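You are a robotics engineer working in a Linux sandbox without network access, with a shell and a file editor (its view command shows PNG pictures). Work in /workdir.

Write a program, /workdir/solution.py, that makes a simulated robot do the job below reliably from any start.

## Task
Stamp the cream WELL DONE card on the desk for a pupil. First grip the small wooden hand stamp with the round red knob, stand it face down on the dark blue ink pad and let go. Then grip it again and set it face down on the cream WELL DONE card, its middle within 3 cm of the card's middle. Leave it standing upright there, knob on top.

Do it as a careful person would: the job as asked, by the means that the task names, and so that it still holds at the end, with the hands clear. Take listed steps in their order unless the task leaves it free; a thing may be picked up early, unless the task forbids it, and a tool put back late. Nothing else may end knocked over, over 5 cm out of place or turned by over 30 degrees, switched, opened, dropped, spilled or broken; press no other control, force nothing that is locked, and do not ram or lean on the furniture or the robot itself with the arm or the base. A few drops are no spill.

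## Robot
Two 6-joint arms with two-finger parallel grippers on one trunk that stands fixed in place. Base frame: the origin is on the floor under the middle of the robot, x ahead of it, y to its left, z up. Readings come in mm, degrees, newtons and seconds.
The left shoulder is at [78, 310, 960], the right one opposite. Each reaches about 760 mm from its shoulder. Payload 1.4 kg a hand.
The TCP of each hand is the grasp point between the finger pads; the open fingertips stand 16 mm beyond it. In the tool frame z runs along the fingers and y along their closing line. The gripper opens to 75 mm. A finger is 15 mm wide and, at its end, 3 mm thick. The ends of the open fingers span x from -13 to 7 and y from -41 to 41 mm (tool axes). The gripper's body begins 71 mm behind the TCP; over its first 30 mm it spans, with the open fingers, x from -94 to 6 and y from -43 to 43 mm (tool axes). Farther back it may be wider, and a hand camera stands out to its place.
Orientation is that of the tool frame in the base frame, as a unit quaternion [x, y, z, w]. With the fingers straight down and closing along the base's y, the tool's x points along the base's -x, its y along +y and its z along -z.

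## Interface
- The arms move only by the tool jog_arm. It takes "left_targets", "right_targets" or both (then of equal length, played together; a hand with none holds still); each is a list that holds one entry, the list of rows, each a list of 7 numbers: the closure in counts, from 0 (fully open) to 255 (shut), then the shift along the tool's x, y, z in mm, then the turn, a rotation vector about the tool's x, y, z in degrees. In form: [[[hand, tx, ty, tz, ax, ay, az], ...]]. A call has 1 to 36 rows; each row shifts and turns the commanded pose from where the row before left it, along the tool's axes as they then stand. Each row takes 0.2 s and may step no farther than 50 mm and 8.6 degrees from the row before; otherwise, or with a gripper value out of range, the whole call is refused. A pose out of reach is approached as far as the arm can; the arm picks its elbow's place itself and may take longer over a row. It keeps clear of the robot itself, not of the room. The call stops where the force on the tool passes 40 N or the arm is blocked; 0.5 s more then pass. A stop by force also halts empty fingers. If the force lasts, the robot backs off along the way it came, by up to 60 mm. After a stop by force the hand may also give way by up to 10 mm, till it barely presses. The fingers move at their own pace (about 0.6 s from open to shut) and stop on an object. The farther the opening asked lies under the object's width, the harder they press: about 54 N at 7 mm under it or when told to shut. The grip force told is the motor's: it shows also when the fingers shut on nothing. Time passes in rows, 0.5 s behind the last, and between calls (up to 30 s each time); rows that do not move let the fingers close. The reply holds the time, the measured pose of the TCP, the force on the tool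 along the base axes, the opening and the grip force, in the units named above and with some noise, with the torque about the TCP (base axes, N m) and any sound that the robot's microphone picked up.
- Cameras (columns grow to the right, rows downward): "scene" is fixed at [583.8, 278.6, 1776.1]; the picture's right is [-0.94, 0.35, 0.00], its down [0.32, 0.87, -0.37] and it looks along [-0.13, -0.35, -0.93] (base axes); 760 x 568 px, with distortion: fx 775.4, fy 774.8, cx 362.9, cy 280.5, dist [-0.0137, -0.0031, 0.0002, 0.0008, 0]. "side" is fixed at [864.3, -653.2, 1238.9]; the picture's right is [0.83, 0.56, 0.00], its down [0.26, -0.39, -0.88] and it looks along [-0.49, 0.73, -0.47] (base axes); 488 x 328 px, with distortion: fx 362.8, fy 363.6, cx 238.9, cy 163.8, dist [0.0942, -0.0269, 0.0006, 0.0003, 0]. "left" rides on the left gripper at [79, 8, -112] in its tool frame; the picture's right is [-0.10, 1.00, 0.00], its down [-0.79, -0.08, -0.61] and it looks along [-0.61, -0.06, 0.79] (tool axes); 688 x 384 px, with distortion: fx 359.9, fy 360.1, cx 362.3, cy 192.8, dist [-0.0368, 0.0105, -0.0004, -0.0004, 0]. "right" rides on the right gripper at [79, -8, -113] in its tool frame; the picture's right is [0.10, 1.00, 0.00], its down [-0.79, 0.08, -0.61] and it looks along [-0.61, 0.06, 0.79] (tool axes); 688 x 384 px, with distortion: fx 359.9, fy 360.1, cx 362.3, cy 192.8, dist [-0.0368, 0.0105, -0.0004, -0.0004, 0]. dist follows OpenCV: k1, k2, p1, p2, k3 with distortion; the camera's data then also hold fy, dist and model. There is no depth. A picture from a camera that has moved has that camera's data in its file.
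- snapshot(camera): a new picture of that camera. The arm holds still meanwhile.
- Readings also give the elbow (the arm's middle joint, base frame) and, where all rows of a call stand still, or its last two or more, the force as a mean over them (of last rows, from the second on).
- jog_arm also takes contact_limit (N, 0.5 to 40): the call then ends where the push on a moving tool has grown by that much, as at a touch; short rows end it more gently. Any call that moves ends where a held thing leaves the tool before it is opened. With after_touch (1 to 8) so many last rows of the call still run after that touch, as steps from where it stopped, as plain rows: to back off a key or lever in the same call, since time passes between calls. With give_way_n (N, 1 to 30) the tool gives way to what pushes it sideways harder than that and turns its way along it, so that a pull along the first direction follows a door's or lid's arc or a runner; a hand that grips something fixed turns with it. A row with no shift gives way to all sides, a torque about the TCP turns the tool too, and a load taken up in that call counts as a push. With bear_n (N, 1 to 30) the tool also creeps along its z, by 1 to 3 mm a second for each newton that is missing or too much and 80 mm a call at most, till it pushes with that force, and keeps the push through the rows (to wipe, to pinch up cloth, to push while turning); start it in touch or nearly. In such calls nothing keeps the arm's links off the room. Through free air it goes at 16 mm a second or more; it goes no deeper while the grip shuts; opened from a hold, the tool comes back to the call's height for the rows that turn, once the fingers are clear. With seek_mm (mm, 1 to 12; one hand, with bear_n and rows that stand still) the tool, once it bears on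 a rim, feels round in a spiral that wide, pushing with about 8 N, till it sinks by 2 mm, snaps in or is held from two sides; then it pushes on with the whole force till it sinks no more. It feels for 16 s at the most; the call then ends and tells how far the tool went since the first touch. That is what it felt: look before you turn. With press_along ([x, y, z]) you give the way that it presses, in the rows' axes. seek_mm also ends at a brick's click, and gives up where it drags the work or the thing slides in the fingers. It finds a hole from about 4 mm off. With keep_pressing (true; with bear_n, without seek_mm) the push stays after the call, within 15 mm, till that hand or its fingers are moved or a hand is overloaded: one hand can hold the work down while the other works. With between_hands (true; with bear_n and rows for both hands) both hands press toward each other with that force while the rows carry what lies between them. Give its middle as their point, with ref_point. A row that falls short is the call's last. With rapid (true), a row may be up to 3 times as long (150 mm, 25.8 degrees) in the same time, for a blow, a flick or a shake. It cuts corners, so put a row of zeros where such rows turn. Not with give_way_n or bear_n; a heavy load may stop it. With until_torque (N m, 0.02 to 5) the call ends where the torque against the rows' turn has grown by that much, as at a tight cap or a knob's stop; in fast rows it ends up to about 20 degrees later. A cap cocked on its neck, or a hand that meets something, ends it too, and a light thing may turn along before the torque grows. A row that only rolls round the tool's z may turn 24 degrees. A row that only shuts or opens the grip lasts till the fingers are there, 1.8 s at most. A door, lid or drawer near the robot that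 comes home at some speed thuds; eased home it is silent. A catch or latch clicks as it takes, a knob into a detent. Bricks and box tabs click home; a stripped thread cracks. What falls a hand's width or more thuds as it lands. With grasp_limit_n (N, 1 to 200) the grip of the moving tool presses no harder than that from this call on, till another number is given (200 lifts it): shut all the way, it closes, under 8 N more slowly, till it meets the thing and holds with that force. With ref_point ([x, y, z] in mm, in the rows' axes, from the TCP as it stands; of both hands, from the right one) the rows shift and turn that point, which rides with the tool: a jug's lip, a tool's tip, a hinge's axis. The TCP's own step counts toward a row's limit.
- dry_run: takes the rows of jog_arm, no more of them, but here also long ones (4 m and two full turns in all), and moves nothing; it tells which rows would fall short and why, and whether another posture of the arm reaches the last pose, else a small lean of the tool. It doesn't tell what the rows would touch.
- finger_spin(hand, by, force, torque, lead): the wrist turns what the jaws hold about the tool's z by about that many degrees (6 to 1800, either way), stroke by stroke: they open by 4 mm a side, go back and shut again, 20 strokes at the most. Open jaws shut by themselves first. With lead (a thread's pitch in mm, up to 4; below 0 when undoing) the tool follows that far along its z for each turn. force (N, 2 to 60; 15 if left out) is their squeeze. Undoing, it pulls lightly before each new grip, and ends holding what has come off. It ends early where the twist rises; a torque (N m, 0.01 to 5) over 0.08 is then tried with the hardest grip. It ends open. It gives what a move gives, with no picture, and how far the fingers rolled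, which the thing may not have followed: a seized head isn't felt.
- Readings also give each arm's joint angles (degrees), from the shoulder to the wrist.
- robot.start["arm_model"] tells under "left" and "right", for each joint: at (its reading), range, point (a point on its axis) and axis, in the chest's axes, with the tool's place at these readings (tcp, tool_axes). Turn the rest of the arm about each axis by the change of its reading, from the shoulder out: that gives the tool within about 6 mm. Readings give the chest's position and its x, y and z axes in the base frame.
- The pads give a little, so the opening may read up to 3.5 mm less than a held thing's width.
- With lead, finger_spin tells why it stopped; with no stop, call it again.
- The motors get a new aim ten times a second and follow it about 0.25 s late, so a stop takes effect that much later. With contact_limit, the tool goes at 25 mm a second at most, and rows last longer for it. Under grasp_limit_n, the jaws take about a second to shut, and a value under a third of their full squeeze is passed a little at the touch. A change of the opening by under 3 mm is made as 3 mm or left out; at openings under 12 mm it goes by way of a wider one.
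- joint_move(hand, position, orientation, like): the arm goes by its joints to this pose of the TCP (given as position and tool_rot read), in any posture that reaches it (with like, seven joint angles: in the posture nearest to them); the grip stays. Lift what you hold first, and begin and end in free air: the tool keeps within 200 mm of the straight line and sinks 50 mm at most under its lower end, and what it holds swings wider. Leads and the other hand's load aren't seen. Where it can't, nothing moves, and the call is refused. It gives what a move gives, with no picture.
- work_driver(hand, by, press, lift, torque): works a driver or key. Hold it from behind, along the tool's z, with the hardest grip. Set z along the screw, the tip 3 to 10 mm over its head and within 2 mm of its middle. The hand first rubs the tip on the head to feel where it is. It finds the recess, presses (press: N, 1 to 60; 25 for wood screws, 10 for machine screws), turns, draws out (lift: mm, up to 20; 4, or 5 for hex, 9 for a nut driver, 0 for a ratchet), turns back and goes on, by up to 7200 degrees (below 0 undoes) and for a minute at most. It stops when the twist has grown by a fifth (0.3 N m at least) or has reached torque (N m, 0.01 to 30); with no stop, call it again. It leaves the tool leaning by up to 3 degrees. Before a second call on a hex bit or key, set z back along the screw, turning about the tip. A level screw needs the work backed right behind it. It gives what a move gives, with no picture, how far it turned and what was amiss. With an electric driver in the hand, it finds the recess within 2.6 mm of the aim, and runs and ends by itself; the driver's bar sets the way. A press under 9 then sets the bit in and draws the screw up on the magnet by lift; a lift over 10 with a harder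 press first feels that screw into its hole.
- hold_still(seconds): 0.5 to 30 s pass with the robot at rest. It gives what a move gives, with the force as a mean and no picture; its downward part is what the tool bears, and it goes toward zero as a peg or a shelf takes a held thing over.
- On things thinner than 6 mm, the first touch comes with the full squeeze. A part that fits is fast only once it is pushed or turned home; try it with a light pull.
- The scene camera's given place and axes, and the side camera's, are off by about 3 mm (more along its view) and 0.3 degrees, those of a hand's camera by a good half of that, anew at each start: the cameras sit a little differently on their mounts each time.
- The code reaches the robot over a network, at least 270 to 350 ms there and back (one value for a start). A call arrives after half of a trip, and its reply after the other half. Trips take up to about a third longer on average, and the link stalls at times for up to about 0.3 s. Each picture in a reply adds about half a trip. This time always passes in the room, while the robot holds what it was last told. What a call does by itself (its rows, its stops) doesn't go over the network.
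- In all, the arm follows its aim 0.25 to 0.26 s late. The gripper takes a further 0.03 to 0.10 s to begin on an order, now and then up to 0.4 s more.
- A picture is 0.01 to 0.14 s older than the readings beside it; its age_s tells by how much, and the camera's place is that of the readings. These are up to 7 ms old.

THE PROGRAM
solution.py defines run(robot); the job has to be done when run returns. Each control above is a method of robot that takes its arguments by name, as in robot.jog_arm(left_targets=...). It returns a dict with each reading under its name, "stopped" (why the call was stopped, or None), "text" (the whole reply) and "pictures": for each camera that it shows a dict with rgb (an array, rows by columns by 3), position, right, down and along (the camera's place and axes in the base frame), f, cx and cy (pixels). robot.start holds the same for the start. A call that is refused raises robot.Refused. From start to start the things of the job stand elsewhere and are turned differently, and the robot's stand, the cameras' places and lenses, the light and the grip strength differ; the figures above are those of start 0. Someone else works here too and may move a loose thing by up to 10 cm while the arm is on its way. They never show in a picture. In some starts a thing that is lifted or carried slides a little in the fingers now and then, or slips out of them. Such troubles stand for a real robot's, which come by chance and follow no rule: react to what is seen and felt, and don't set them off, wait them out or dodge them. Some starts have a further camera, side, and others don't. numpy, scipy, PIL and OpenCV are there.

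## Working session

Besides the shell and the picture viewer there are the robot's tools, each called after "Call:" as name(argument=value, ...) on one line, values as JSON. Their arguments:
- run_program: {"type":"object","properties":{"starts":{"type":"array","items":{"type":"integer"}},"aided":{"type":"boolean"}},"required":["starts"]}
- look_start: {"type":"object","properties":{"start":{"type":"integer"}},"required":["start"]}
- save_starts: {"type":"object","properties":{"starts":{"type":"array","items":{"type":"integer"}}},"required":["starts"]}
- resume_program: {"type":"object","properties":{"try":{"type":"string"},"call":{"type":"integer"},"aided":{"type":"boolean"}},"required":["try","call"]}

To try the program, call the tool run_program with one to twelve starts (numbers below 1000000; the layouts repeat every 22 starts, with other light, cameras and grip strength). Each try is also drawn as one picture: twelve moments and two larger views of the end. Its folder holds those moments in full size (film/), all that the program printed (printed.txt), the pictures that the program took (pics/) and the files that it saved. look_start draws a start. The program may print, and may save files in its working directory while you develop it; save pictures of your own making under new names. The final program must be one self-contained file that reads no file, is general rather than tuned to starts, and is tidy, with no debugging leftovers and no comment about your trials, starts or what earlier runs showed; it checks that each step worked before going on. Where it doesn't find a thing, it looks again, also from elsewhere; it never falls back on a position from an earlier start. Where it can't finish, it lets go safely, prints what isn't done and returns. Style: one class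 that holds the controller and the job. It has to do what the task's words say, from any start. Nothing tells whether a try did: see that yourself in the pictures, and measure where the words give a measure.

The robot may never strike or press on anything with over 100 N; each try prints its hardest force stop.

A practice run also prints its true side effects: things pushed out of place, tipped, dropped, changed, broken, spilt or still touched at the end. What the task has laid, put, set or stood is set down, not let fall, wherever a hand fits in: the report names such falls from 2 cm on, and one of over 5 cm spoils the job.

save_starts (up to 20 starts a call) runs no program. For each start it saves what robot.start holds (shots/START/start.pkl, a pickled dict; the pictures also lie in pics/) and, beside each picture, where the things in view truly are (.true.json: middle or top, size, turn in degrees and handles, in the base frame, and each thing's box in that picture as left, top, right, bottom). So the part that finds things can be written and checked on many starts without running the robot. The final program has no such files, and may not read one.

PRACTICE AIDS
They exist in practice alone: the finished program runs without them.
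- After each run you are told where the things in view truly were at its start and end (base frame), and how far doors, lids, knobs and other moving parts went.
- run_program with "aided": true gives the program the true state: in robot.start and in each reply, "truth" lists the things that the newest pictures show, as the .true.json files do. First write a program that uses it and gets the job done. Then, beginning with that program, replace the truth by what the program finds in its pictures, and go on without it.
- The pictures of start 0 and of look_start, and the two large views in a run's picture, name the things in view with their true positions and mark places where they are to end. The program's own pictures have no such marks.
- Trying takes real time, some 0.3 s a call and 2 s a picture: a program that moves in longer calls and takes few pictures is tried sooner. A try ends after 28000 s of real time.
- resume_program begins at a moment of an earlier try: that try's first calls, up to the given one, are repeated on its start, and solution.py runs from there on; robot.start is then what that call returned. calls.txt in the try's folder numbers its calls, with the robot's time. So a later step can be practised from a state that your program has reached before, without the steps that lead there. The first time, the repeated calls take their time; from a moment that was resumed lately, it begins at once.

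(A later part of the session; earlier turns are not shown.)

Call:
run_program(starts=[1103,1105,1113,1117,1109,1119,1100,1108,1112,1116,1118])

```text
start 1103: the program ran to its end; ended at 130 s after 69 calls; force stops 0; side effects: none; picture: runs/019_start1103/film.png
truly, at the start (base frame, mm): marking stamp middle [683.0, 35.0, 782.0], turned 59.0 degrees; ink pad middle [657.0, -83.0, 756.0], turned -163.0 degrees; award card middle [489.0, -178.0, 751.0], turned -176.0 degrees; specimen slide middle [415.0, 440.0, 751.0], turned -87.0 degrees; specimen slide middle [465.0, 440.0, 751.0], turned -86.0 degrees; recipe card in a pouch middle [430.0, 610.0, 751.0], turned -90.0 degrees; specimen slide middle [515.0, 440.0, 751.0], turned -87.0 degrees; rechargeable battery middle [535.0, 290.0, 757.0], turned -2.0 degrees; recipe card in a pouch middle [535.0, 610.0, 751.0], turned -90.0 degrees; rechargeable battery middle [535.0, 258.0, 757.0], turned -5.0 degrees; rechargeable battery middle [535.0, 226.0, 757.0], turned -3.0 degrees; microscope lamp switch middle [630.0, 385.0, 784.0], turned to 0.0 degrees (shut 0.0, open 24.0); teaching clock minute hand middle [516.0, -480.0, 899.0], turned to -0.0 degrees (shut 0.0, open 360.0); teaching clock hour hand middle [522.0, -480.0, 887.0], turned to 0.0 degrees (shut 0.0, open 360.0); rock drawer middle [549.0, -180.0, 645.0], slid to 0.0 (shut 0.0, open 336.0); rechargeable battery middle [535.0, 194.0, 757.0], turned -2.0 degrees
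truly, at the end (base frame, mm): marking stamp middle [493.0, -175.0, 783.0], turned 39.0 degrees; ink pad middle [658.0, -83.0, 756.0], turned -163.0 degrees; award card middle [493.0, -177.0, 751.0], turned -176.0 degrees; teaching clock minute hand middle [516.0, -480.0, 899.0], turned to -0.0 degrees (shut 0.0, open 360.0); specimen slide middle [415.0, 440.0, 751.0], turned -87.0 degrees; teaching clock hour hand middle [522.0, -480.0, 887.0], turned to 0.0 degrees (shut 0.0, open 360.0); specimen slide middle [465.0, 440.0, 751.0], turned -86.0 degrees; teaching clock middle [535.0, -480.0, 857.0], turned -90.0 degrees; rechargeable battery middle [535.0, 290.0, 757.0], turned -2.0 degrees; specimen slide middle [515.0, 440.0, 751.0], turned -87.0 degrees; rechargeable battery middle [535.0, 258.0, 757.0], turned -5.0 degrees; rechargeable battery middle [535.0, 226.0, 757.0], turned -3.0 degrees; rechargeable battery middle [535.0, 194.0, 757.0], turned -2.0 degrees; recipe card in a pouch middle [430.0, 610.0, 751.0], turned -90.0 degrees; microscope lamp switch middle [630.0, 385.0, 784.0], turned to 0.0 degrees (shut 0.0, open 24.0); first charger spring contact middle [659.0, 253.0, 772.0], slid to -0.0 (shut 0.0, open 5.0)
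truly, parts that move: microscope lamp switch turns from 0 (shut) to 24 (open) degrees: 0 at the start, 0 to 0 on the way, 0 at the end; teaching clock minute hand turns from 0 (shut) to 360 (open) degrees: -0 at the start, -0 to -0 on the way, -0 at the end; teaching clock hour hand turns from 0 (shut) to 360 (open) degrees: 0 at the start, 0 to 0 on the way, 0 at the end; rock drawer slides from 0 (shut) to 336 (open) mm: 0 at the start, 0 to 0 on the way, 0 at the end; first charger spring contact slides from 0 (shut) to 5 (open) mm: -0 at the start, -0 to -0 on the way, -0 at the end; second charger spring contact slides from 0 (shut) to 5 (open) mm: -0 at the start, -0 to -0 on the way, -0 at the end
Done: the stamp was inked and stands upright on the card.

start 1105: the program ran to its end; ended at 141 s after 76 calls; force stops 0; side effects: none; picture: runs/019_start1105/film.png
truly, at the start (base frame, mm): marking stamp middle [658.0, 73.0, 782.0], turned -143.0 degrees; ink pad middle [646.0, -172.0, 756.0], turned 27.0 degrees; award card middle [474.0, 38.0, 751.0], turned -115.0 degrees; rechargeable battery middle [535.0, 244.0, 757.0], turned -2.0 degrees; rechargeable battery middle [535.0, 276.0, 757.0], turned -3.0 degrees; rechargeable battery middle [535.0, 308.0, 757.0], turned -5.0 degrees; rechargeable battery middle [535.0, 340.0, 757.0], turned -2.0 degrees; teaching clock minute hand middle [516.0, -430.0, 899.0], turned to -0.0 degrees (shut 0.0, open 360.0); teaching clock hour hand middle [522.0, -430.0, 887.0], turned to 0.0 degrees (shut 0.0, open 360.0); second charger spring contact middle [659.0, 257.0, 772.0], slid to -0.0 (shut 0.0, open 5.0); teaching clock middle [535.0, -430.0, 857.0], turned -90.0 degrees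; first charger spring contact middle [659.0, 303.0, 772.0], slid to -0.0 (shut 0.0, open 5.0); specimen slide middle [415.0, 490.0, 751.0], turned -87.0 degrees; rock drawer middle [549.0, -130.0, 645.0], slid to 0.0 (shut 0.0, open 336.0)
truly, at the end (base frame, mm): marking stamp middle [475.0, 44.0, 783.0], turned -142.0 degrees; ink pad middle [646.0, -172.0, 756.0], turned 26.0 degrees; award card middle [476.0, 40.0, 751.0], turned -115.0 degrees; teaching clock minute hand middle [516.0, -430.0, 899.0], turned to -0.0 degrees (shut 0.0, open 360.0); teaching clock hour hand middle [522.0, -430.0, 887.0], turned to 0.0 degrees (shut 0.0, open 360.0); teaching clock middle [535.0, -430.0, 857.0], turned -90.0 degrees; specimen slide middle [415.0, 490.0, 751.0], turned -87.0 degrees; specimen slide middle [465.0, 490.0, 751.0], turned -86.0 degrees; rechargeable battery middle [535.0, 340.0, 757.0], turned -2.0 degrees; rechargeable battery middle [535.0, 308.0, 757.0], turned -5.0 degrees; rechargeable battery middle [535.0, 276.0, 757.0], turned -3.0 degrees; rechargeable battery middle [535.0, 244.0, 757.0], turned -2.0 degrees; specimen slide middle [515.0, 490.0, 751.0], turned -87.0 degrees; microscope lamp switch middle [630.0, 435.0, 784.0], turned to 0.0 degrees (shut 0.0, open 24.0); recipe card in a pouch middle [430.0, 660.0, 751.0], turned -90.0 degrees; first charger spring contact middle [659.0, 303.0, 772.0], slid to -0.0 (shut 0.0, open 5.0)
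truly, parts that move: teaching clock minute hand turns from 0 (shut) to 360 (open) degrees: -0 at the start, -0 to -0 on the way, -0 at the end; teaching clock hour hand turns from 0 (shut) to 360 (open) degrees: 0 at the start, 0 to 0 on the way, 0 at the end; second charger spring contact slides from 0 (shut) to 5 (open) mm: -0 at the start, -0 to -0 on the way, -0 at the end; first charger spring contact slides from 0 (shut) to 5 (open) mm: -0 at the start, -0 to -0 on the way, -0 at the end; rock drawer slides from 0 (shut) to 336 (open) mm: 0 at the start, 0 to 0 on the way, 0 at the end; microscope lamp switch turns from 0 (shut) to 24 (open) degrees: 0 at the start, 0 to 0 on the way, 0 at the end; globe ball turns from 0 (shut) to 360 (open) degrees: 0 at the start, 0 to 0 on the way, 0 at the end
Done: the stamp was inked and stands upright on the card.

start 1113: the program ran to its end; ended at 131 s after 72 calls; force stops 0; side effects: none; picture: runs/019_start1113/film.png
truly, at the start (base frame, mm): marking stamp middle [654.0, 85.0, 782.0], turned -69.0 degrees; ink pad middle [638.0, -149.0, 756.0], turned 179.0 degrees; award card middle [523.0, 18.0, 751.0], turned -146.0 degrees; teaching clock minute hand middle [516.0, -380.0, 899.0], turned to -0.0 degrees (shut 0.0, open 360.0); teaching clock hour hand middle [522.0, -380.0, 887.0], turned to 0.0 degrees (shut 0.0, open 360.0); rechargeable battery middle [535.0, 294.0, 757.0], turned -2.0 degrees; teaching clock middle [535.0, -380.0, 857.0], turned -90.0 degrees; rechargeable battery middle [535.0, 326.0, 757.0], turned -3.0 degrees; rechargeable battery middle [535.0, 358.0, 757.0], turned -5.0 degrees; rechargeable battery middle [535.0, 390.0, 757.0], turned -2.0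 degrees
truly, at the end (base frame, mm): marking stamp middle [526.0, 17.0, 783.0], turned -80.0 degrees; ink pad middle [640.0, -148.0, 756.0], turned 179.0 degrees; award card middle [525.0, 20.0, 751.0], turned -146.0 degrees; teaching clock minute hand middle [516.0, -380.0, 899.0], turned to -0.0 degrees (shut 0.0, open 360.0); teaching clock hour hand middle [522.0, -380.0, 887.0], turned to 0.0 degrees (shut 0.0, open 360.0); teaching clock middle [535.0, -380.0, 857.0], turned -90.0 degrees; rechargeable battery middle [535.0, 326.0, 757.0], turned -3.0 degrees; specimen slide middle [415.0, 540.0, 751.0], turned -87.0 degrees; rechargeable battery middle [535.0, 358.0, 757.0], turned -5.0 degrees; rechargeable battery middle [535.0, 294.0, 757.0], turned -2.0 degrees; rechargeable battery middle [535.0, 390.0, 757.0], turned -2.0 degrees; specimen slide middle [465.0, 540.0, 751.0], turned -86.0 degrees; specimen slide middle [515.0, 540.0, 751.0], turned -87.0 degrees; microscope lamp switch middle [630.0, 485.0, 784.0], turned to 0.0 degrees (shut 0.0, open 24.0); first charger spring contact middle [659.0, 353.0, 772.0], slid to -0.0 (shut 0.0, open 5.0); second charger spring contact middle [659.0, 307.0, 772.0], slid to -0.0 (shut 0.0, open 5.0)
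truly, parts that move: teaching clock minute hand turns from 0 (shut) to 360 (open) degrees: -0 at the start, -0 to -0 on the way, -0 at the end; teaching clock hour hand turns from 0 (shut) to 360 (open) degrees: 0 at the start, 0 to 0 on the way, 0 at the end; microscope lamp switch turns from 0 (shut) to 24 (open) degrees: 0 at the start, 0 to 0 on the way, 0 at the end; first charger spring contact slides from 0 (shut) to 5 (open) mm: -0 at the start, -0 to -0 on the way, -0 at the end; second charger spring contact slides from 0 (shut) to 5 (open) mm: -0 at the start, -0 to -0 on the way, -0 at the end; rock drawer slides from 0 (shut) to 336 (open) mm: 0 at the start, 0 to 0 on the way, 0 at the end; globe ball turns from 0 (shut) to 360 (open) degrees: 0 at the start, 0 to 0 on the way, 0 at the end
Done: the stamp was inked and stands upright on the card.

start 1117: the program ran to its end; ended at 127 s after 69 calls; force stops 0; side effects: none; picture: runs/019_start1117/film.png
truly, at the start (base frame, mm): marking stamp middle [709.0, 188.0, 782.0], turned 100.0 degrees; ink pad middle [640.0, -72.0, 756.0], turned 50.0 degrees; award card middle [571.0, 106.0, 751.0], turned -43.0 degrees; rechargeable battery middle [585.0, 294.0, 757.0], turned -2.0 degrees; rechargeable battery middle [585.0, 326.0, 757.0], turned -3.0 degrees; rechargeable battery middle [585.0, 358.0, 757.0], turned -5.0 degrees; rechargeable battery middle [585.0, 390.0, 757.0], turned -2.0 degrees; specimen slide middle [465.0, 540.0, 751.0], turned -87.0 degrees; teaching clock minute hand middle [566.0, -380.0, 899.0], turned to -0.0 degrees (shut 0.0, open 360.0); second charger spring contact middle [709.0, 307.0, 772.0], slid to -0.0 (shut 0.0, open 5.0);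 teaching clock hour hand middle [572.0, -380.0, 887.0], turned to 0.0 degrees (shut 0.0, open 360.0); specimen slide middle [515.0, 540.0, 751.0], turned -86.0 degrees
truly, at the end (base frame, mm): marking stamp middle [574.0, 101.0, 783.0], turned 83.0 degrees; ink pad middle [642.0, -72.0, 756.0], turned 50.0 degrees; award card middle [573.0, 107.0, 751.0], turned -43.0 degrees; teaching clock minute hand middle [566.0, -380.0, 899.0], turned to -0.0 degrees (shut 0.0, open 360.0); teaching clock hour hand middle [572.0, -380.0, 887.0], turned to 0.0 degrees (shut 0.0, open 360.0); teaching clock middle [585.0, -380.0, 857.0], turned -90.0 degrees; specimen slide middle [465.0, 540.0, 751.0], turned -87.0 degrees; rechargeable battery middle [585.0, 326.0, 757.0], turned -3.0 degrees; rechargeable battery middle [585.0, 358.0, 757.0], turned -5.0 degrees; rechargeable battery middle [585.0, 294.0, 757.0], turned -2.0 degrees; rechargeable battery middle [585.0, 390.0, 757.0], turned -2.0 degrees; specimen slide middle [515.0, 540.0, 751.0], turned -86.0 degrees; specimen slide middle [565.0, 540.0, 751.0], turned -87.0 degrees
truly, parts that move: teaching clock minute hand turns from 0 (shut) to 360 (open) degrees: -0 at the start, -0 to -0 on the way, -0 at the end; second charger spring contact slides from 0 (shut) to 5 (open) mm: -0 at the start, -0 to -0 on the way, -0 at the end; teaching clock hour hand turns from 0 (shut) to 360 (open) degrees: 0 at the start, 0 to 0 on the way, 0 at the end; first charger spring contact slides from 0 (shut) to 5 (open) mm: -0 at the start, -0 to -0 on the way, -0 at the end; microscope lamp switch turns from 0 (shut) to 24 (open) degrees: 0 at the start, 0 to 0 on the way, 0 at the end; rock drawer slides from 0 (shut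) to 336 (open) mm: 0 at the start, 0 to 0 on the way, 0 at the end; globe ball turns from 0 (shut) to 360 (open) degrees: 0 at the start, 0 to 0 on the way, 0 at the end
Done: the stamp was inked and stands upright on the card.

start 1109: the program ran to its end; ended at 90 s after 49 calls; force stops 0; side effects: none; picture: runs/019_start1109/film.png
truly, at the start (base frame, mm): marking stamp middle [629.0, 180.0, 782.0], turned 28.0 degrees; ink pad middle [601.0, -105.0, 756.0], turned 105.0 degrees; award card middle [467.0, -4.0, 751.0], turned 35.0 degrees; specimen slide middle [365.0, 540.0, 751.0], turned -87.0 degrees; specimen slide middle [415.0, 540.0, 751.0], turned -86.0 degrees; specimen slide middle [465.0, 540.0, 751.0], turned -87.0 degrees; teaching clock minute hand middle [466.0, -380.0, 899.0], turned to -0.0 degrees (shut 0.0, open 360.0); teaching clock hour hand middle [472.0, -380.0, 887.0], turned to 0.0 degrees (shut 0.0, open 360.0); rechargeable battery middle [485.0, 390.0, 757.0], turned -2.0 degrees; rechargeable battery middle [485.0, 358.0, 757.0], turned -5.0 degrees; recipe card in a pouch middle [380.0, 710.0, 751.0], turned -90.0 degrees; rechargeable battery middle [485.0, 326.0, 757.0], turned -3.0 degrees; teaching clock middle [485.0, -380.0, 857.0], turned -90.0 degrees; rechargeable battery middle [485.0, 294.0, 757.0], turned -2.0 degrees; microscope lamp switch middle [580.0, 485.0, 784.0], turned to 0.0 degrees (shut 0.0, open 24.0); rock drawer middle [499.0, -80.0, 645.0], slid to 0.0 (shut 0.0, open 336.0)
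truly, at the end (base frame, mm): marking stamp middle [471.0, -5.0, 783.0], turned 20.0 degrees; ink pad middle [602.0, -106.0, 756.0], turned 105.0 degrees; award card middle [470.0, -2.0, 751.0], turned 35.0 degrees; teaching clock minute hand middle [466.0, -380.0, 899.0], turned to -0.0 degrees (shut 0.0, open 360.0); teaching clock hour hand middle [472.0, -380.0, 887.0], turned to 0.0 degrees (shut 0.0, open 360.0); teaching clock middle [485.0, -380.0, 857.0], turned -90.0 degrees; rechargeable battery middle [485.0, 326.0, 757.0], turned -3.0 degrees; rechargeable battery middle [485.0, 358.0, 757.0], turned -5.0 degrees; rechargeable battery middle [485.0, 294.0, 757.0], turned -2.0 degrees; rechargeable battery middle [485.0, 390.0, 757.0], turned -2.0 degrees; microscope lamp switch middle [580.0, 485.0, 784.0], turned to 0.0 degrees (shut 0.0, open 24.0); first charger spring contact middle [609.0, 353.0, 772.0], slid to -0.0 (shut 0.0, open 5.0); second charger spring contact middle [609.0, 307.0, 772.0], slid to -0.0 (shut 0.0, open 5.0); microscope stage middle [639.0, 530.0, 824.0], slid to -0.0 (shut 0.0, open 10.0); battery charger middle [655.0, 330.0, 764.0], turned -90.0 degrees
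truly, parts that move: teaching clock minute hand turns from 0 (shut) to 360 (open) degrees: -0 at the start, -0 to -0 on the way, -0 at the end; teaching clock hour hand turns from 0 (shut) to 360 (open) degrees: 0 at the start, 0 to 0 on the way, 0 at the end; microscope lamp switch turns from 0 (shut) to 24 (open) degrees: 0 at the start, 0 to 0 on the way, 0 at the end; rock drawer slides from 0 (shut) to 336 (open) mm: 0 at the start, 0 to 0 on the way, 0 at the end; first charger spring contact slides from 0 (shut) to 5 (open) mm: -0 at the start, -0 to -0 on the way, -0 at the end; second charger spring contact slides from 0 (shut) to 5 (open) mm: -0 at the start, -0 to -0 on the way, -0 at the end; globe ball turns from 0 (shut) to 360 (open) degrees: 0 at the start, 0 to 0 on the way, 0 at the end; microscope stage slides from 0 (shut) to 10 (open) mm: -0 at the start, -0 to -0 on the way, -0 at the end
Done: the stamp was inked and stands upright on the card.

start 1119: the program ran to its end; ended at 88 s after 48 calls; force stops 0; side effects: none; picture: runs/019_start1119/film.png
truly, at the start (base frame, mm): marking stamp middle [616.0, 171.0, 782.0], turned 141.0 degrees; ink pad middle [609.0, -92.0, 756.0], turned -161.0 degrees; award card middle [545.0, 52.0, 751.0], turned -161.0 degrees; rechargeable battery middle [585.0, 294.0, 757.0], turned -2.0 degrees; rechargeable battery middle [585.0, 326.0, 757.0], turned -3.0 degrees; teaching clock minute hand middle [566.0, -380.0, 899.0], turned to -0.0 degrees (shut 0.0, open 360.0); teaching clock hour hand middle [572.0, -380.0, 887.0], turned to 0.0 degrees (shut 0.0, open 360.0); rechargeable battery middle [585.0, 358.0, 757.0], turned -5.0 degrees
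truly, at the end (base frame, mm): marking stamp middle [549.0, 50.0, 783.0], turned 133.0 degrees; ink pad middle [610.0, -93.0, 756.0], turned -161.0 degrees; award card middle [548.0, 54.0, 751.0], turned -161.0 degrees; teaching clock minute hand middle [566.0, -380.0, 899.0], turned to -0.0 degrees (shut 0.0, open 360.0); teaching clock hour hand middle [572.0, -380.0, 887.0], turned to 0.0 degrees (shut 0.0, open 360.0); teaching clock middle [585.0, -380.0, 857.0], turned -90.0 degrees; specimen slide middle [465.0, 540.0, 751.0], turned -87.0 degrees; rechargeable battery middle [585.0, 326.0, 757.0], turned -3.0 degrees; rechargeable battery middle [585.0, 358.0, 757.0], turned -5.0 degrees; rechargeable battery middle [585.0, 294.0, 757.0], turned -2.0 degrees; rechargeable battery middle [585.0, 390.0, 757.0], turned -2.0 degrees; specimen slide middle [515.0, 540.0, 751.0], turned -86.0 degrees; specimen slide middle [565.0, 540.0, 751.0], turned -87.0 degrees
truly, parts that move: teaching clock minute hand turns from 0 (shut) to 360 (open) degrees: -0 at the start, -0 to -0 on the way, -0 at the end; teaching clock hour hand turns from 0 (shut) to 360 (open) degrees: 0 at the start, 0 to 0 on the way, 0 at the end; second charger spring contact slides from 0 (shut) to 5 (open) mm: -0 at the start, -0 to -0 on the way, -0 at the end; microscope lamp switch turns from 0 (shut) to 24 (open) degrees: 0 at the start, 0 to 0 on the way, 0 at the end; rock drawer slides from 0 (shut) to 336 (open) mm: 0 at the start, 0 to 0 on the way, 0 at the end; first charger spring contact slides from 0 (shut) to 5 (open) mm: -0 at the start, -0 to -0 on the way, -0 at the end; globe ball turns from 0 (shut) to 360 (open) degrees: 0 at the start, 0 to 0 on the way, 0 at the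 end
Done: the stamp was inked and stands upright on the card.

start 1100: the program ran to its end; ended at 88 s after 48 calls; force stops 0; side effects: none; picture: runs/019_start1100/film.png
truly, at the start (base frame, mm): marking stamp middle [524.0, 88.0, 782.0], turned 170.0 degrees; ink pad middle [662.0, -234.0, 756.0], turned 65.0 degrees; award card middle [646.0, -21.0, 751.0], turned -92.0 degrees; specimen slide middle [465.0, 490.0, 751.0], turned -87.0 degrees; specimen slide middle [515.0, 490.0, 751.0], turned -86.0 degrees; teaching clock minute hand middle [566.0, -430.0, 899.0], turned to -0.0 degrees (shut 0.0, open 360.0); teaching clock hour hand middle [572.0, -430.0, 887.0], turned to 0.0 degrees (shut 0.0, open 360.0); specimen slide middle [565.0, 490.0, 751.0], turned -87.0 degrees; teaching clock middle [585.0, -430.0, 857.0], turned -90.0 degrees; recipe card in a pouch middle [480.0, 660.0, 751.0], turned -90.0 degrees; rechargeable battery middle [585.0, 340.0, 757.0], turned -2.0 degrees; rechargeable battery middle [585.0, 308.0, 757.0], turned -5.0 degrees; rechargeable battery middle [585.0, 276.0, 757.0], turned -3.0 degrees; rechargeable battery middle [585.0, 244.0, 757.0], turned -2.0 degrees; rock drawer middle [599.0, -130.0, 645.0], slid to 0.0 (shut 0.0, open 336.0); recipe card in a pouch middle [585.0, 660.0, 751.0], turned -90.0 degrees
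truly, at the end (base frame, mm): marking stamp middle [654.0, -19.0, 783.0], turned 157.0 degrees; ink pad middle [662.0, -234.0, 756.0], turned 65.0 degrees; award card middle [651.0, -19.0, 751.0], turned -93.0 degrees; teaching clock minute hand middle [566.0, -430.0, 899.0], turned to -0.0 degrees (shut 0.0, open 360.0); teaching clock hour hand middle [572.0, -430.0, 887.0], turned to 0.0 degrees (shut 0.0, open 360.0); specimen slide middle [465.0, 490.0, 751.0], turned -87.0 degrees; teaching clock middle [585.0, -430.0, 857.0], turned -90.0 degrees; specimen slide middle [515.0, 490.0, 751.0], turned -86.0 degrees; rechargeable battery middle [585.0, 340.0, 757.0], turned -2.0 degrees; rechargeable battery middle [585.0, 308.0, 757.0], turned -5.0 degrees; rechargeable battery middle [585.0, 276.0, 757.0], turned -3.0 degrees; rechargeable battery middle [585.0, 244.0, 757.0], turned -2.0 degrees; specimen slide middle [565.0, 490.0, 751.0], turned -87.0 degrees
truly, parts that move: teaching clock minute hand turns from 0 (shut) to 360 (open) degrees: -0 at the start, -0 to -0 on the way, -0 at the end; teaching clock hour hand turns from 0 (shut) to 360 (open) degrees: 0 at the start, 0 to 0 on the way, 0 at the end; rock drawer slides from 0 (shut) to 336 (open) mm: 0 at the start, 0 to 0 on the way, 0 at the end; microscope lamp switch turns from 0 (shut) to 24 (open) degrees: 0 at the start, 0 to 0 on the way, 0 at the end; second charger spring contact slides from 0 (shut) to 5 (open) mm: -0 at the start, -0 to -0 on the way, -0 at the end; first charger spring contact slides from 0 (shut) to 5 (open) mm: -0 at the start, -0 to -0 on the way, -0 at the end; globe ball turns from 0 (shut) to 360 (open) degrees: 0 at the start, 0 to 0 on the way, 0 at the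 end
Done: the stamp was inked and stands upright on the card.

start 1108: the program ran to its end; ended at 135 s after 71 calls; force stops 0; side effects: none; picture: runs/019_start1108/film.png
truly, at the start (base frame, mm): marking stamp middle [584.0, 214.0, 782.0], turned -122.0 degrees; ink pad middle [600.0, -190.0, 756.0], turned 123.0 degrees; award card middle [623.0, 10.0, 751.0], turned 18.0 degrees; specimen slide middle [415.0, 540.0, 751.0], turned -87.0 degrees; teaching clock minute hand middle [516.0, -380.0, 899.0], turned to -0.0 degrees (shut 0.0, open 360.0); teaching clock hour hand middle [522.0, -380.0, 887.0], turned to 0.0 degrees (shut 0.0, open 360.0); specimen slide middle [465.0, 540.0, 751.0], turned -86.0 degrees; teaching clock middle [535.0, -380.0, 857.0], turned -90.0 degrees; specimen slide middle [515.0, 540.0, 751.0], turned -87.0 degrees; rechargeable battery middle [535.0, 390.0, 757.0], turned -2.0 degrees; recipe card in a pouch middle [430.0, 710.0, 751.0], turned -90.0 degrees; rechargeable battery middle [535.0, 358.0, 757.0], turned -5.0 degrees; rechargeable battery middle [535.0, 326.0, 757.0], turned -3.0 degrees; rechargeable battery middle [535.0, 294.0, 757.0], turned -2.0 degrees; microscope lamp switch middle [630.0, 485.0, 784.0], turned to 0.0 degrees (shut 0.0, open 24.0)
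truly, at the end (base frame, mm): marking stamp middle [624.0, 10.0, 783.0], turned -146.0 degrees; ink pad middle [600.0, -188.0, 756.0], turned 122.0 degrees; award card middle [624.0, 11.0, 751.0], turned 18.0 degrees; teaching clock minute hand middle [516.0, -380.0, 899.0], turned to -0.0 degrees (shut 0.0, open 360.0); teaching clock hour hand middle [522.0, -380.0, 887.0], turned to 0.0 degrees (shut 0.0, open 360.0); teaching clock middle [535.0, -380.0, 857.0], turned -90.0 degrees; rechargeable battery middle [535.0, 326.0, 757.0], turned -3.0 degrees; specimen slide middle [415.0, 540.0, 751.0], turned -87.0 degrees; rechargeable battery middle [535.0, 358.0, 757.0], turned -5.0 degrees; rechargeable battery middle [535.0, 294.0, 757.0], turned -2.0 degrees; rechargeable battery middle [535.0, 390.0, 757.0], turned -2.0 degrees; specimen slide middle [465.0, 540.0, 751.0], turned -86.0 degrees; specimen slide middle [515.0, 540.0, 751.0], turned -87.0 degrees; microscope lamp switch middle [630.0, 485.0, 784.0], turned to 0.0 degrees (shut 0.0, open 24.0); first charger spring contact middle [659.0, 353.0, 772.0], slid to -0.0 (shut 0.0, open 5.0); second charger spring contact middle [659.0, 307.0, 772.0], slid to -0.0 (shut 0.0, open 5.0)
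truly, parts that move: teaching clock minute hand turns from 0 (shut) to 360 (open) degrees: -0 at the start, -0 to -0 on the way, -0 at the end; teaching clock hour hand turns from 0 (shut) to 360 (open) degrees: 0 at the start, 0 to 0 on the way, 0 at the end; microscope lamp switch turns from 0 (shut) to 24 (open) degrees: 0 at the start, 0 to 0 on the way, 0 at the end; first charger spring contact slides from 0 (shut) to 5 (open) mm: -0 at the start, -0 to -0 on the way, -0 at the end; second charger spring contact slides from 0 (shut) to 5 (open) mm: -0 at the start, -0 to -0 on the way, -0 at the end; rock drawer slides from 0 (shut) to 336 (open) mm: 0 at the start, 0 to 0 on the way, 0 at the end; globe ball turns from 0 (shut) to 360 (open) degrees: 0 at the start, 0 to 0 on the way, 0 at the end
Done: the stamp was inked and stands upright on the card.

start 1112: the program ran to its end; ended at 91 s after 49 calls; force stops 0; side effects: none; picture: runs/019_start1112/film.png
truly, at the start (base frame, mm): marking stamp middle [615.0, 219.0, 782.0], turned 173.0 degrees; ink pad middle [626.0, -40.0, 756.0], turned 94.0 degrees; award card middle [491.0, -64.0, 751.0], turned 4.0 degrees; specimen slide middle [365.0, 540.0, 751.0], turned -87.0 degrees; specimen slide middle [415.0, 540.0, 751.0], turned -86.0 degrees; specimen slide middle [465.0, 540.0, 751.0], turned -87.0 degrees; teaching clock minute hand middle [466.0, -380.0, 899.0], turned to -0.0 degrees (shut 0.0, open 360.0); teaching clock hour hand middle [472.0, -380.0, 887.0], turned to 0.0 degrees (shut 0.0, open 360.0); rechargeable battery middle [485.0, 390.0, 757.0], turned -2.0 degrees; rechargeable battery middle [485.0, 358.0, 757.0], turned -5.0 degrees; recipe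 card in a pouch middle [380.0, 710.0, 751.0], turned -90.0 degrees; rechargeable battery middle [485.0, 326.0, 757.0], turned -3.0 degrees; teaching clock middle [485.0, -380.0, 857.0], turned -90.0 degrees; rechargeable battery middle [485.0, 294.0, 757.0], turned -2.0 degrees; rock drawer middle [499.0, -80.0, 645.0], slid to 0.0 (shut 0.0, open 336.0); microscope lamp switch middle [580.0, 485.0, 784.0], turned to 0.0 degrees (shut 0.0, open 24.0)
truly, at the end (base frame, mm): marking stamp middle [497.0, -64.0, 783.0], turned 154.0 degrees; ink pad middle [627.0, -40.0, 756.0], turned 94.0 degrees; award card middle [495.0, -62.0, 751.0], turned 4.0 degrees; teaching clock minute hand middle [466.0, -380.0, 899.0], turned to -0.0 degrees (shut 0.0, open 360.0); teaching clock hour hand middle [472.0, -380.0, 887.0], turned to 0.0 degrees (shut 0.0, open 360.0); teaching clock middle [485.0, -380.0, 857.0], turned -90.0 degrees; rechargeable battery middle [485.0, 326.0, 757.0], turned -3.0 degrees; rechargeable battery middle [485.0, 358.0, 757.0], turned -5.0 degrees; rechargeable battery middle [485.0, 294.0, 757.0], turned -2.0 degrees; rechargeable battery middle [485.0, 390.0, 757.0], turned -2.0 degrees; first charger spring contact middle [609.0, 353.0, 772.0], slid to -0.0 (shut 0.0, open 5.0); second charger spring contact middle [609.0, 307.0, 772.0], slid to -0.0 (shut 0.0, open 5.0); battery charger middle [655.0, 330.0, 764.0], turned -90.0 degrees
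truly, parts that move: teaching clock minute hand turns from 0 (shut) to 360 (open) degrees: -0 at the start, -0 to -0 on the way, -0 at the end; teaching clock hour hand turns from 0 (shut) to 360 (open) degrees: 0 at the start, 0 to 0 on the way, 0 at the end; rock drawer slides from 0 (shut) to 336 (open) mm: 0 at the start, 0 to 0 on the way, 0 at the end; microscope lamp switch turns from 0 (shut) to 24 (open) degrees: 0 at the start, 0 to 0 on the way, 0 at the end; first charger spring contact slides from 0 (shut) to 5 (open) mm: -0 at the start, -0 to -0 on the way, -0 at the end; second charger spring contact slides from 0 (shut) to 5 (open) mm: -0 at the start, -0 to -0 on the way, -0 at the end; microscope stage slides from 0 (shut) to 10 (open) mm: -0 at the start, -0 to -0 on the way, -0 at the end; globe ball turns from 0 (shut) to 360 (open) degrees: 0 at the start, 0 to 0 on the way, 0 at the end
Done: the stamp was inked and stands upright on the card.

start 1116: the program ran to its end; ended at 97 s after 54 calls; force stops 0; side effects: none; picture: runs/019_start1116/film.png
truly, at the start (base frame, mm): marking stamp middle [652.0, -51.0, 782.0], turned 80.0 degrees; ink pad middle [638.0, -287.0, 756.0], turned 164.0 degrees; award card middle [435.0, -84.0, 751.0], turned 54.0 degrees; rechargeable battery middle [535.0, 194.0, 757.0], turned -2.0 degrees; rechargeable battery middle [535.0, 226.0, 757.0], turned -3.0 degrees; rechargeable battery middle [535.0, 258.0, 757.0], turned -5.0 degrees; teaching clock minute hand middle [516.0, -480.0, 899.0], turned to -0.0 degrees (shut 0.0, open 360.0); rechargeable battery middle [535.0, 290.0, 757.0], turned -2.0 degrees; teaching clock hour hand middle [522.0, -480.0, 887.0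], turned to 0.0 degrees (shut 0.0, open 360.0); teaching clock middle [535.0, -480.0, 857.0], turned -90.0 degrees
truly, at the end (base frame, mm): marking stamp middle [432.0, -87.0, 783.0], turned 86.0 degrees; ink pad middle [639.0, -287.0, 756.0], turned 164.0 degrees; award card middle [437.0, -82.0, 751.0], turned 54.0 degrees; teaching clock minute hand middle [516.0, -480.0, 899.0], turned to -0.0 degrees (shut 0.0, open 360.0); specimen slide middle [415.0, 440.0, 751.0], turned -87.0 degrees; teaching clock hour hand middle [522.0, -480.0, 887.0], turned to 0.0 degrees (shut 0.0, open 360.0); specimen slide middle [465.0, 440.0, 751.0], turned -86.0 degrees; teaching clock middle [535.0, -480.0, 857.0], turned -90.0 degrees; rechargeable battery middle [535.0, 290.0, 757.0], turned -2.0 degrees; specimen slide middle [515.0, 440.0, 751.0], turned -87.0 degrees; rechargeable battery middle [535.0, 258.0, 757.0], turned -5.0 degrees; rechargeable battery middle [535.0, 226.0, 757.0], turned -3.0 degrees; rechargeable battery middle [535.0, 194.0, 757.0], turned -2.0 degrees; microscope lamp switch middle [630.0, 385.0, 784.0], turned to 0.0 degrees (shut 0.0, open 24.0); first charger spring contact middle [659.0, 253.0, 772.0], slid to -0.0 (shut 0.0, open 5.0); recipe card in a pouch middle [535.0, 610.0, 751.0], turned -90.0 degrees
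truly, parts that move: teaching clock minute hand turns from 0 (shut) to 360 (open) degrees: -0 at the start, -0 to -0 on the way, -0 at the end; teaching clock hour hand turns from 0 (shut) to 360 (open) degrees: 0 at the start, 0 to 0 on the way, 0 at the end; microscope lamp switch turns from 0 (shut) to 24 (open) degrees: 0 at the start, 0 to 0 on the way, 0 at the end; rock drawer slides from 0 (shut) to 336 (open) mm: 0 at the start, 0 to 0 on the way, 0 at the end; second charger spring contact slides from 0 (shut) to 5 (open) mm: -0 at the start, -0 to -0 on the way, -0 at the end; first charger spring contact slides from 0 (shut) to 5 (open) mm: -0 at the start, -0 to -0 on the way, -0 at the end; globe ball turns from 0 (shut) to 360 (open) degrees: 0 at the start, 0 to 0 on the way, 0 at the end
Done: the stamp was inked and stands upright on the card.

start 1118: the program ran to its end; ended at 104 s after 55 calls; force stops 0; side effects: none; picture: runs/019_start1118/film.png
truly, at the start (base frame, mm): marking stamp middle [466.0, -7.0, 782.0], turned -160.0 degrees; ink pad middle [620.0, -254.0, 756.0], turned -92.0 degrees; award card middle [601.0, 46.0, 751.0], turned 123.0 degrees; teaching clock minute hand middle [516.0, -480.0, 899.0], turned to -0.0 degrees (shut 0.0, open 360.0); teaching clock hour hand middle [522.0, -480.0, 887.0], turned to 0.0 degrees (shut 0.0, open 360.0); teaching clock middle [535.0, -480.0, 857.0], turned -90.0 degrees; rechargeable battery middle [535.0, 194.0, 757.0], turned -2.0 degrees; rechargeable battery middle [535.0, 226.0, 757.0], turned -3.0 degrees; rechargeable battery middle [535.0, 258.0, 757.0], turned -5.0 degrees; rock drawer middle [549.0, -180.0, 645.0], slid to 0.0 (shut 0.0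, open 336.0); rechargeable battery middle [535.0, 290.0, 757.0], turned -2.0 degrees
truly, at the end (base frame, mm): marking stamp middle [603.0, 44.0, 783.0], turned -164.0 degrees; ink pad middle [621.0, -254.0, 756.0], turned -92.0 degrees; award card middle [604.0, 48.0, 751.0], turned 123.0 degrees; teaching clock minute hand middle [516.0, -480.0, 899.0], turned to -0.0 degrees (shut 0.0, open 360.0); specimen slide middle [415.0, 440.0, 751.0], turned -87.0 degrees; specimen slide middle [465.0, 440.0, 751.0], turned -86.0 degrees; teaching clock middle [535.0, -480.0, 857.0], turned -90.0 degrees; rechargeable battery middle [535.0, 290.0, 757.0], turned -2.0 degrees; rechargeable battery middle [535.0, 258.0, 757.0], turned -5.0 degrees; specimen slide middle [515.0, 440.0, 751.0], turned -87.0 degrees; rechargeable battery middle [535.0, 226.0, 757.0], turned -3.0 degrees; rechargeable battery middle [535.0, 194.0, 757.0], turned -2.0 degrees; microscope lamp switch middle [630.0, 385.0, 784.0], turned to 0.0 degrees (shut 0.0, open 24.0); first charger spring contact middle [659.0, 253.0, 772.0], slid to -0.0 (shut 0.0, open 5.0); recipe card in a pouch middle [535.0, 610.0, 751.0], turned -90.0 degrees; microscope stage middle [689.0, 430.0, 824.0], slid to -0.0 (shut 0.0, open 10.0)
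truly, parts that move: teaching clock minute hand turns from 0 (shut) to 360 (open) degrees: -0 at the start, -0 to -0 on the way, -0 at the end; teaching clock hour hand turns from 0 (shut) to 360 (open) degrees: 0 at the start, 0 to 0 on the way, 0 at the end; rock drawer slides from 0 (shut) to 336 (open) mm: 0 at the start, 0 to 0 on the way, 0 at the end; microscope lamp switch turns from 0 (shut) to 24 (open) degrees: 0 at the start, 0 to 0 on the way, 0 at the end; first charger spring contact slides from 0 (shut) to 5 (open) mm: -0 at the start, -0 to -0 on the way, -0 at the end; second charger spring contact slides from 0 (shut) to 5 (open) mm: -0 at the start, -0 to -0 on the way, -0 at the end; globe ball turns from 0 (shut) to 360 (open) degrees: 0 at the start, 0 to 0 on the way, 0 at the end; microscope stage slides from 0 (shut) to 10 (open) mm: -0 at the start, -0 to -0 on the way, -0 at the end
Done: the stamp was inked and stands upright on the card.
```

```bash
cd /workdir && ls runs | tail -15 && ls runs/019_start1103 runs/019_start1103/pics | head -60 && wc -l solution.py && grep -c DBG solution.py
```

```text
017_start43
018_start14
018_start40
018_start42
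019_start1100
019_start1103
019_start1105
019_start1108
019_start1109
019_start1112
019_start1113
019_start1116
019_start1117
019_start1118
019_start1119
runs/019_start1103:
calls.txt
film
film.png
pics
printed.txt
solution.py

runs/019_start1103/pics:
000_left.json
000_left.png
000_right.json
000_right.png
000_scene.json
000_scene.png
000_side.json
000_side.png
004_scene.json
004_scene.png
005_scene.json
005_scene.png
008_left.json
008_left.png
010_left.json
010_left.png
013_left.json
013_left.png
015_left.json
015_left.png
019_left.json
019_left.png
021_left.json
021_left.png
031_scene.json
031_scene.png
034_right.json
034_right.png
036_right.json
036_right.png
039_right.json
039_right.png
042_right.json
042_right.png
043_scene.json
043_scene.png
045_right.json
045_right.png
046_scene.json
046_scene.png
055_scene.json
055_scene.png
056_scene.json
056_scene.png
059_right.json
059_right.png
061_right.json
061_right.png
064_right.json
064_right.png
067_right.json
906 solution.py
0
```

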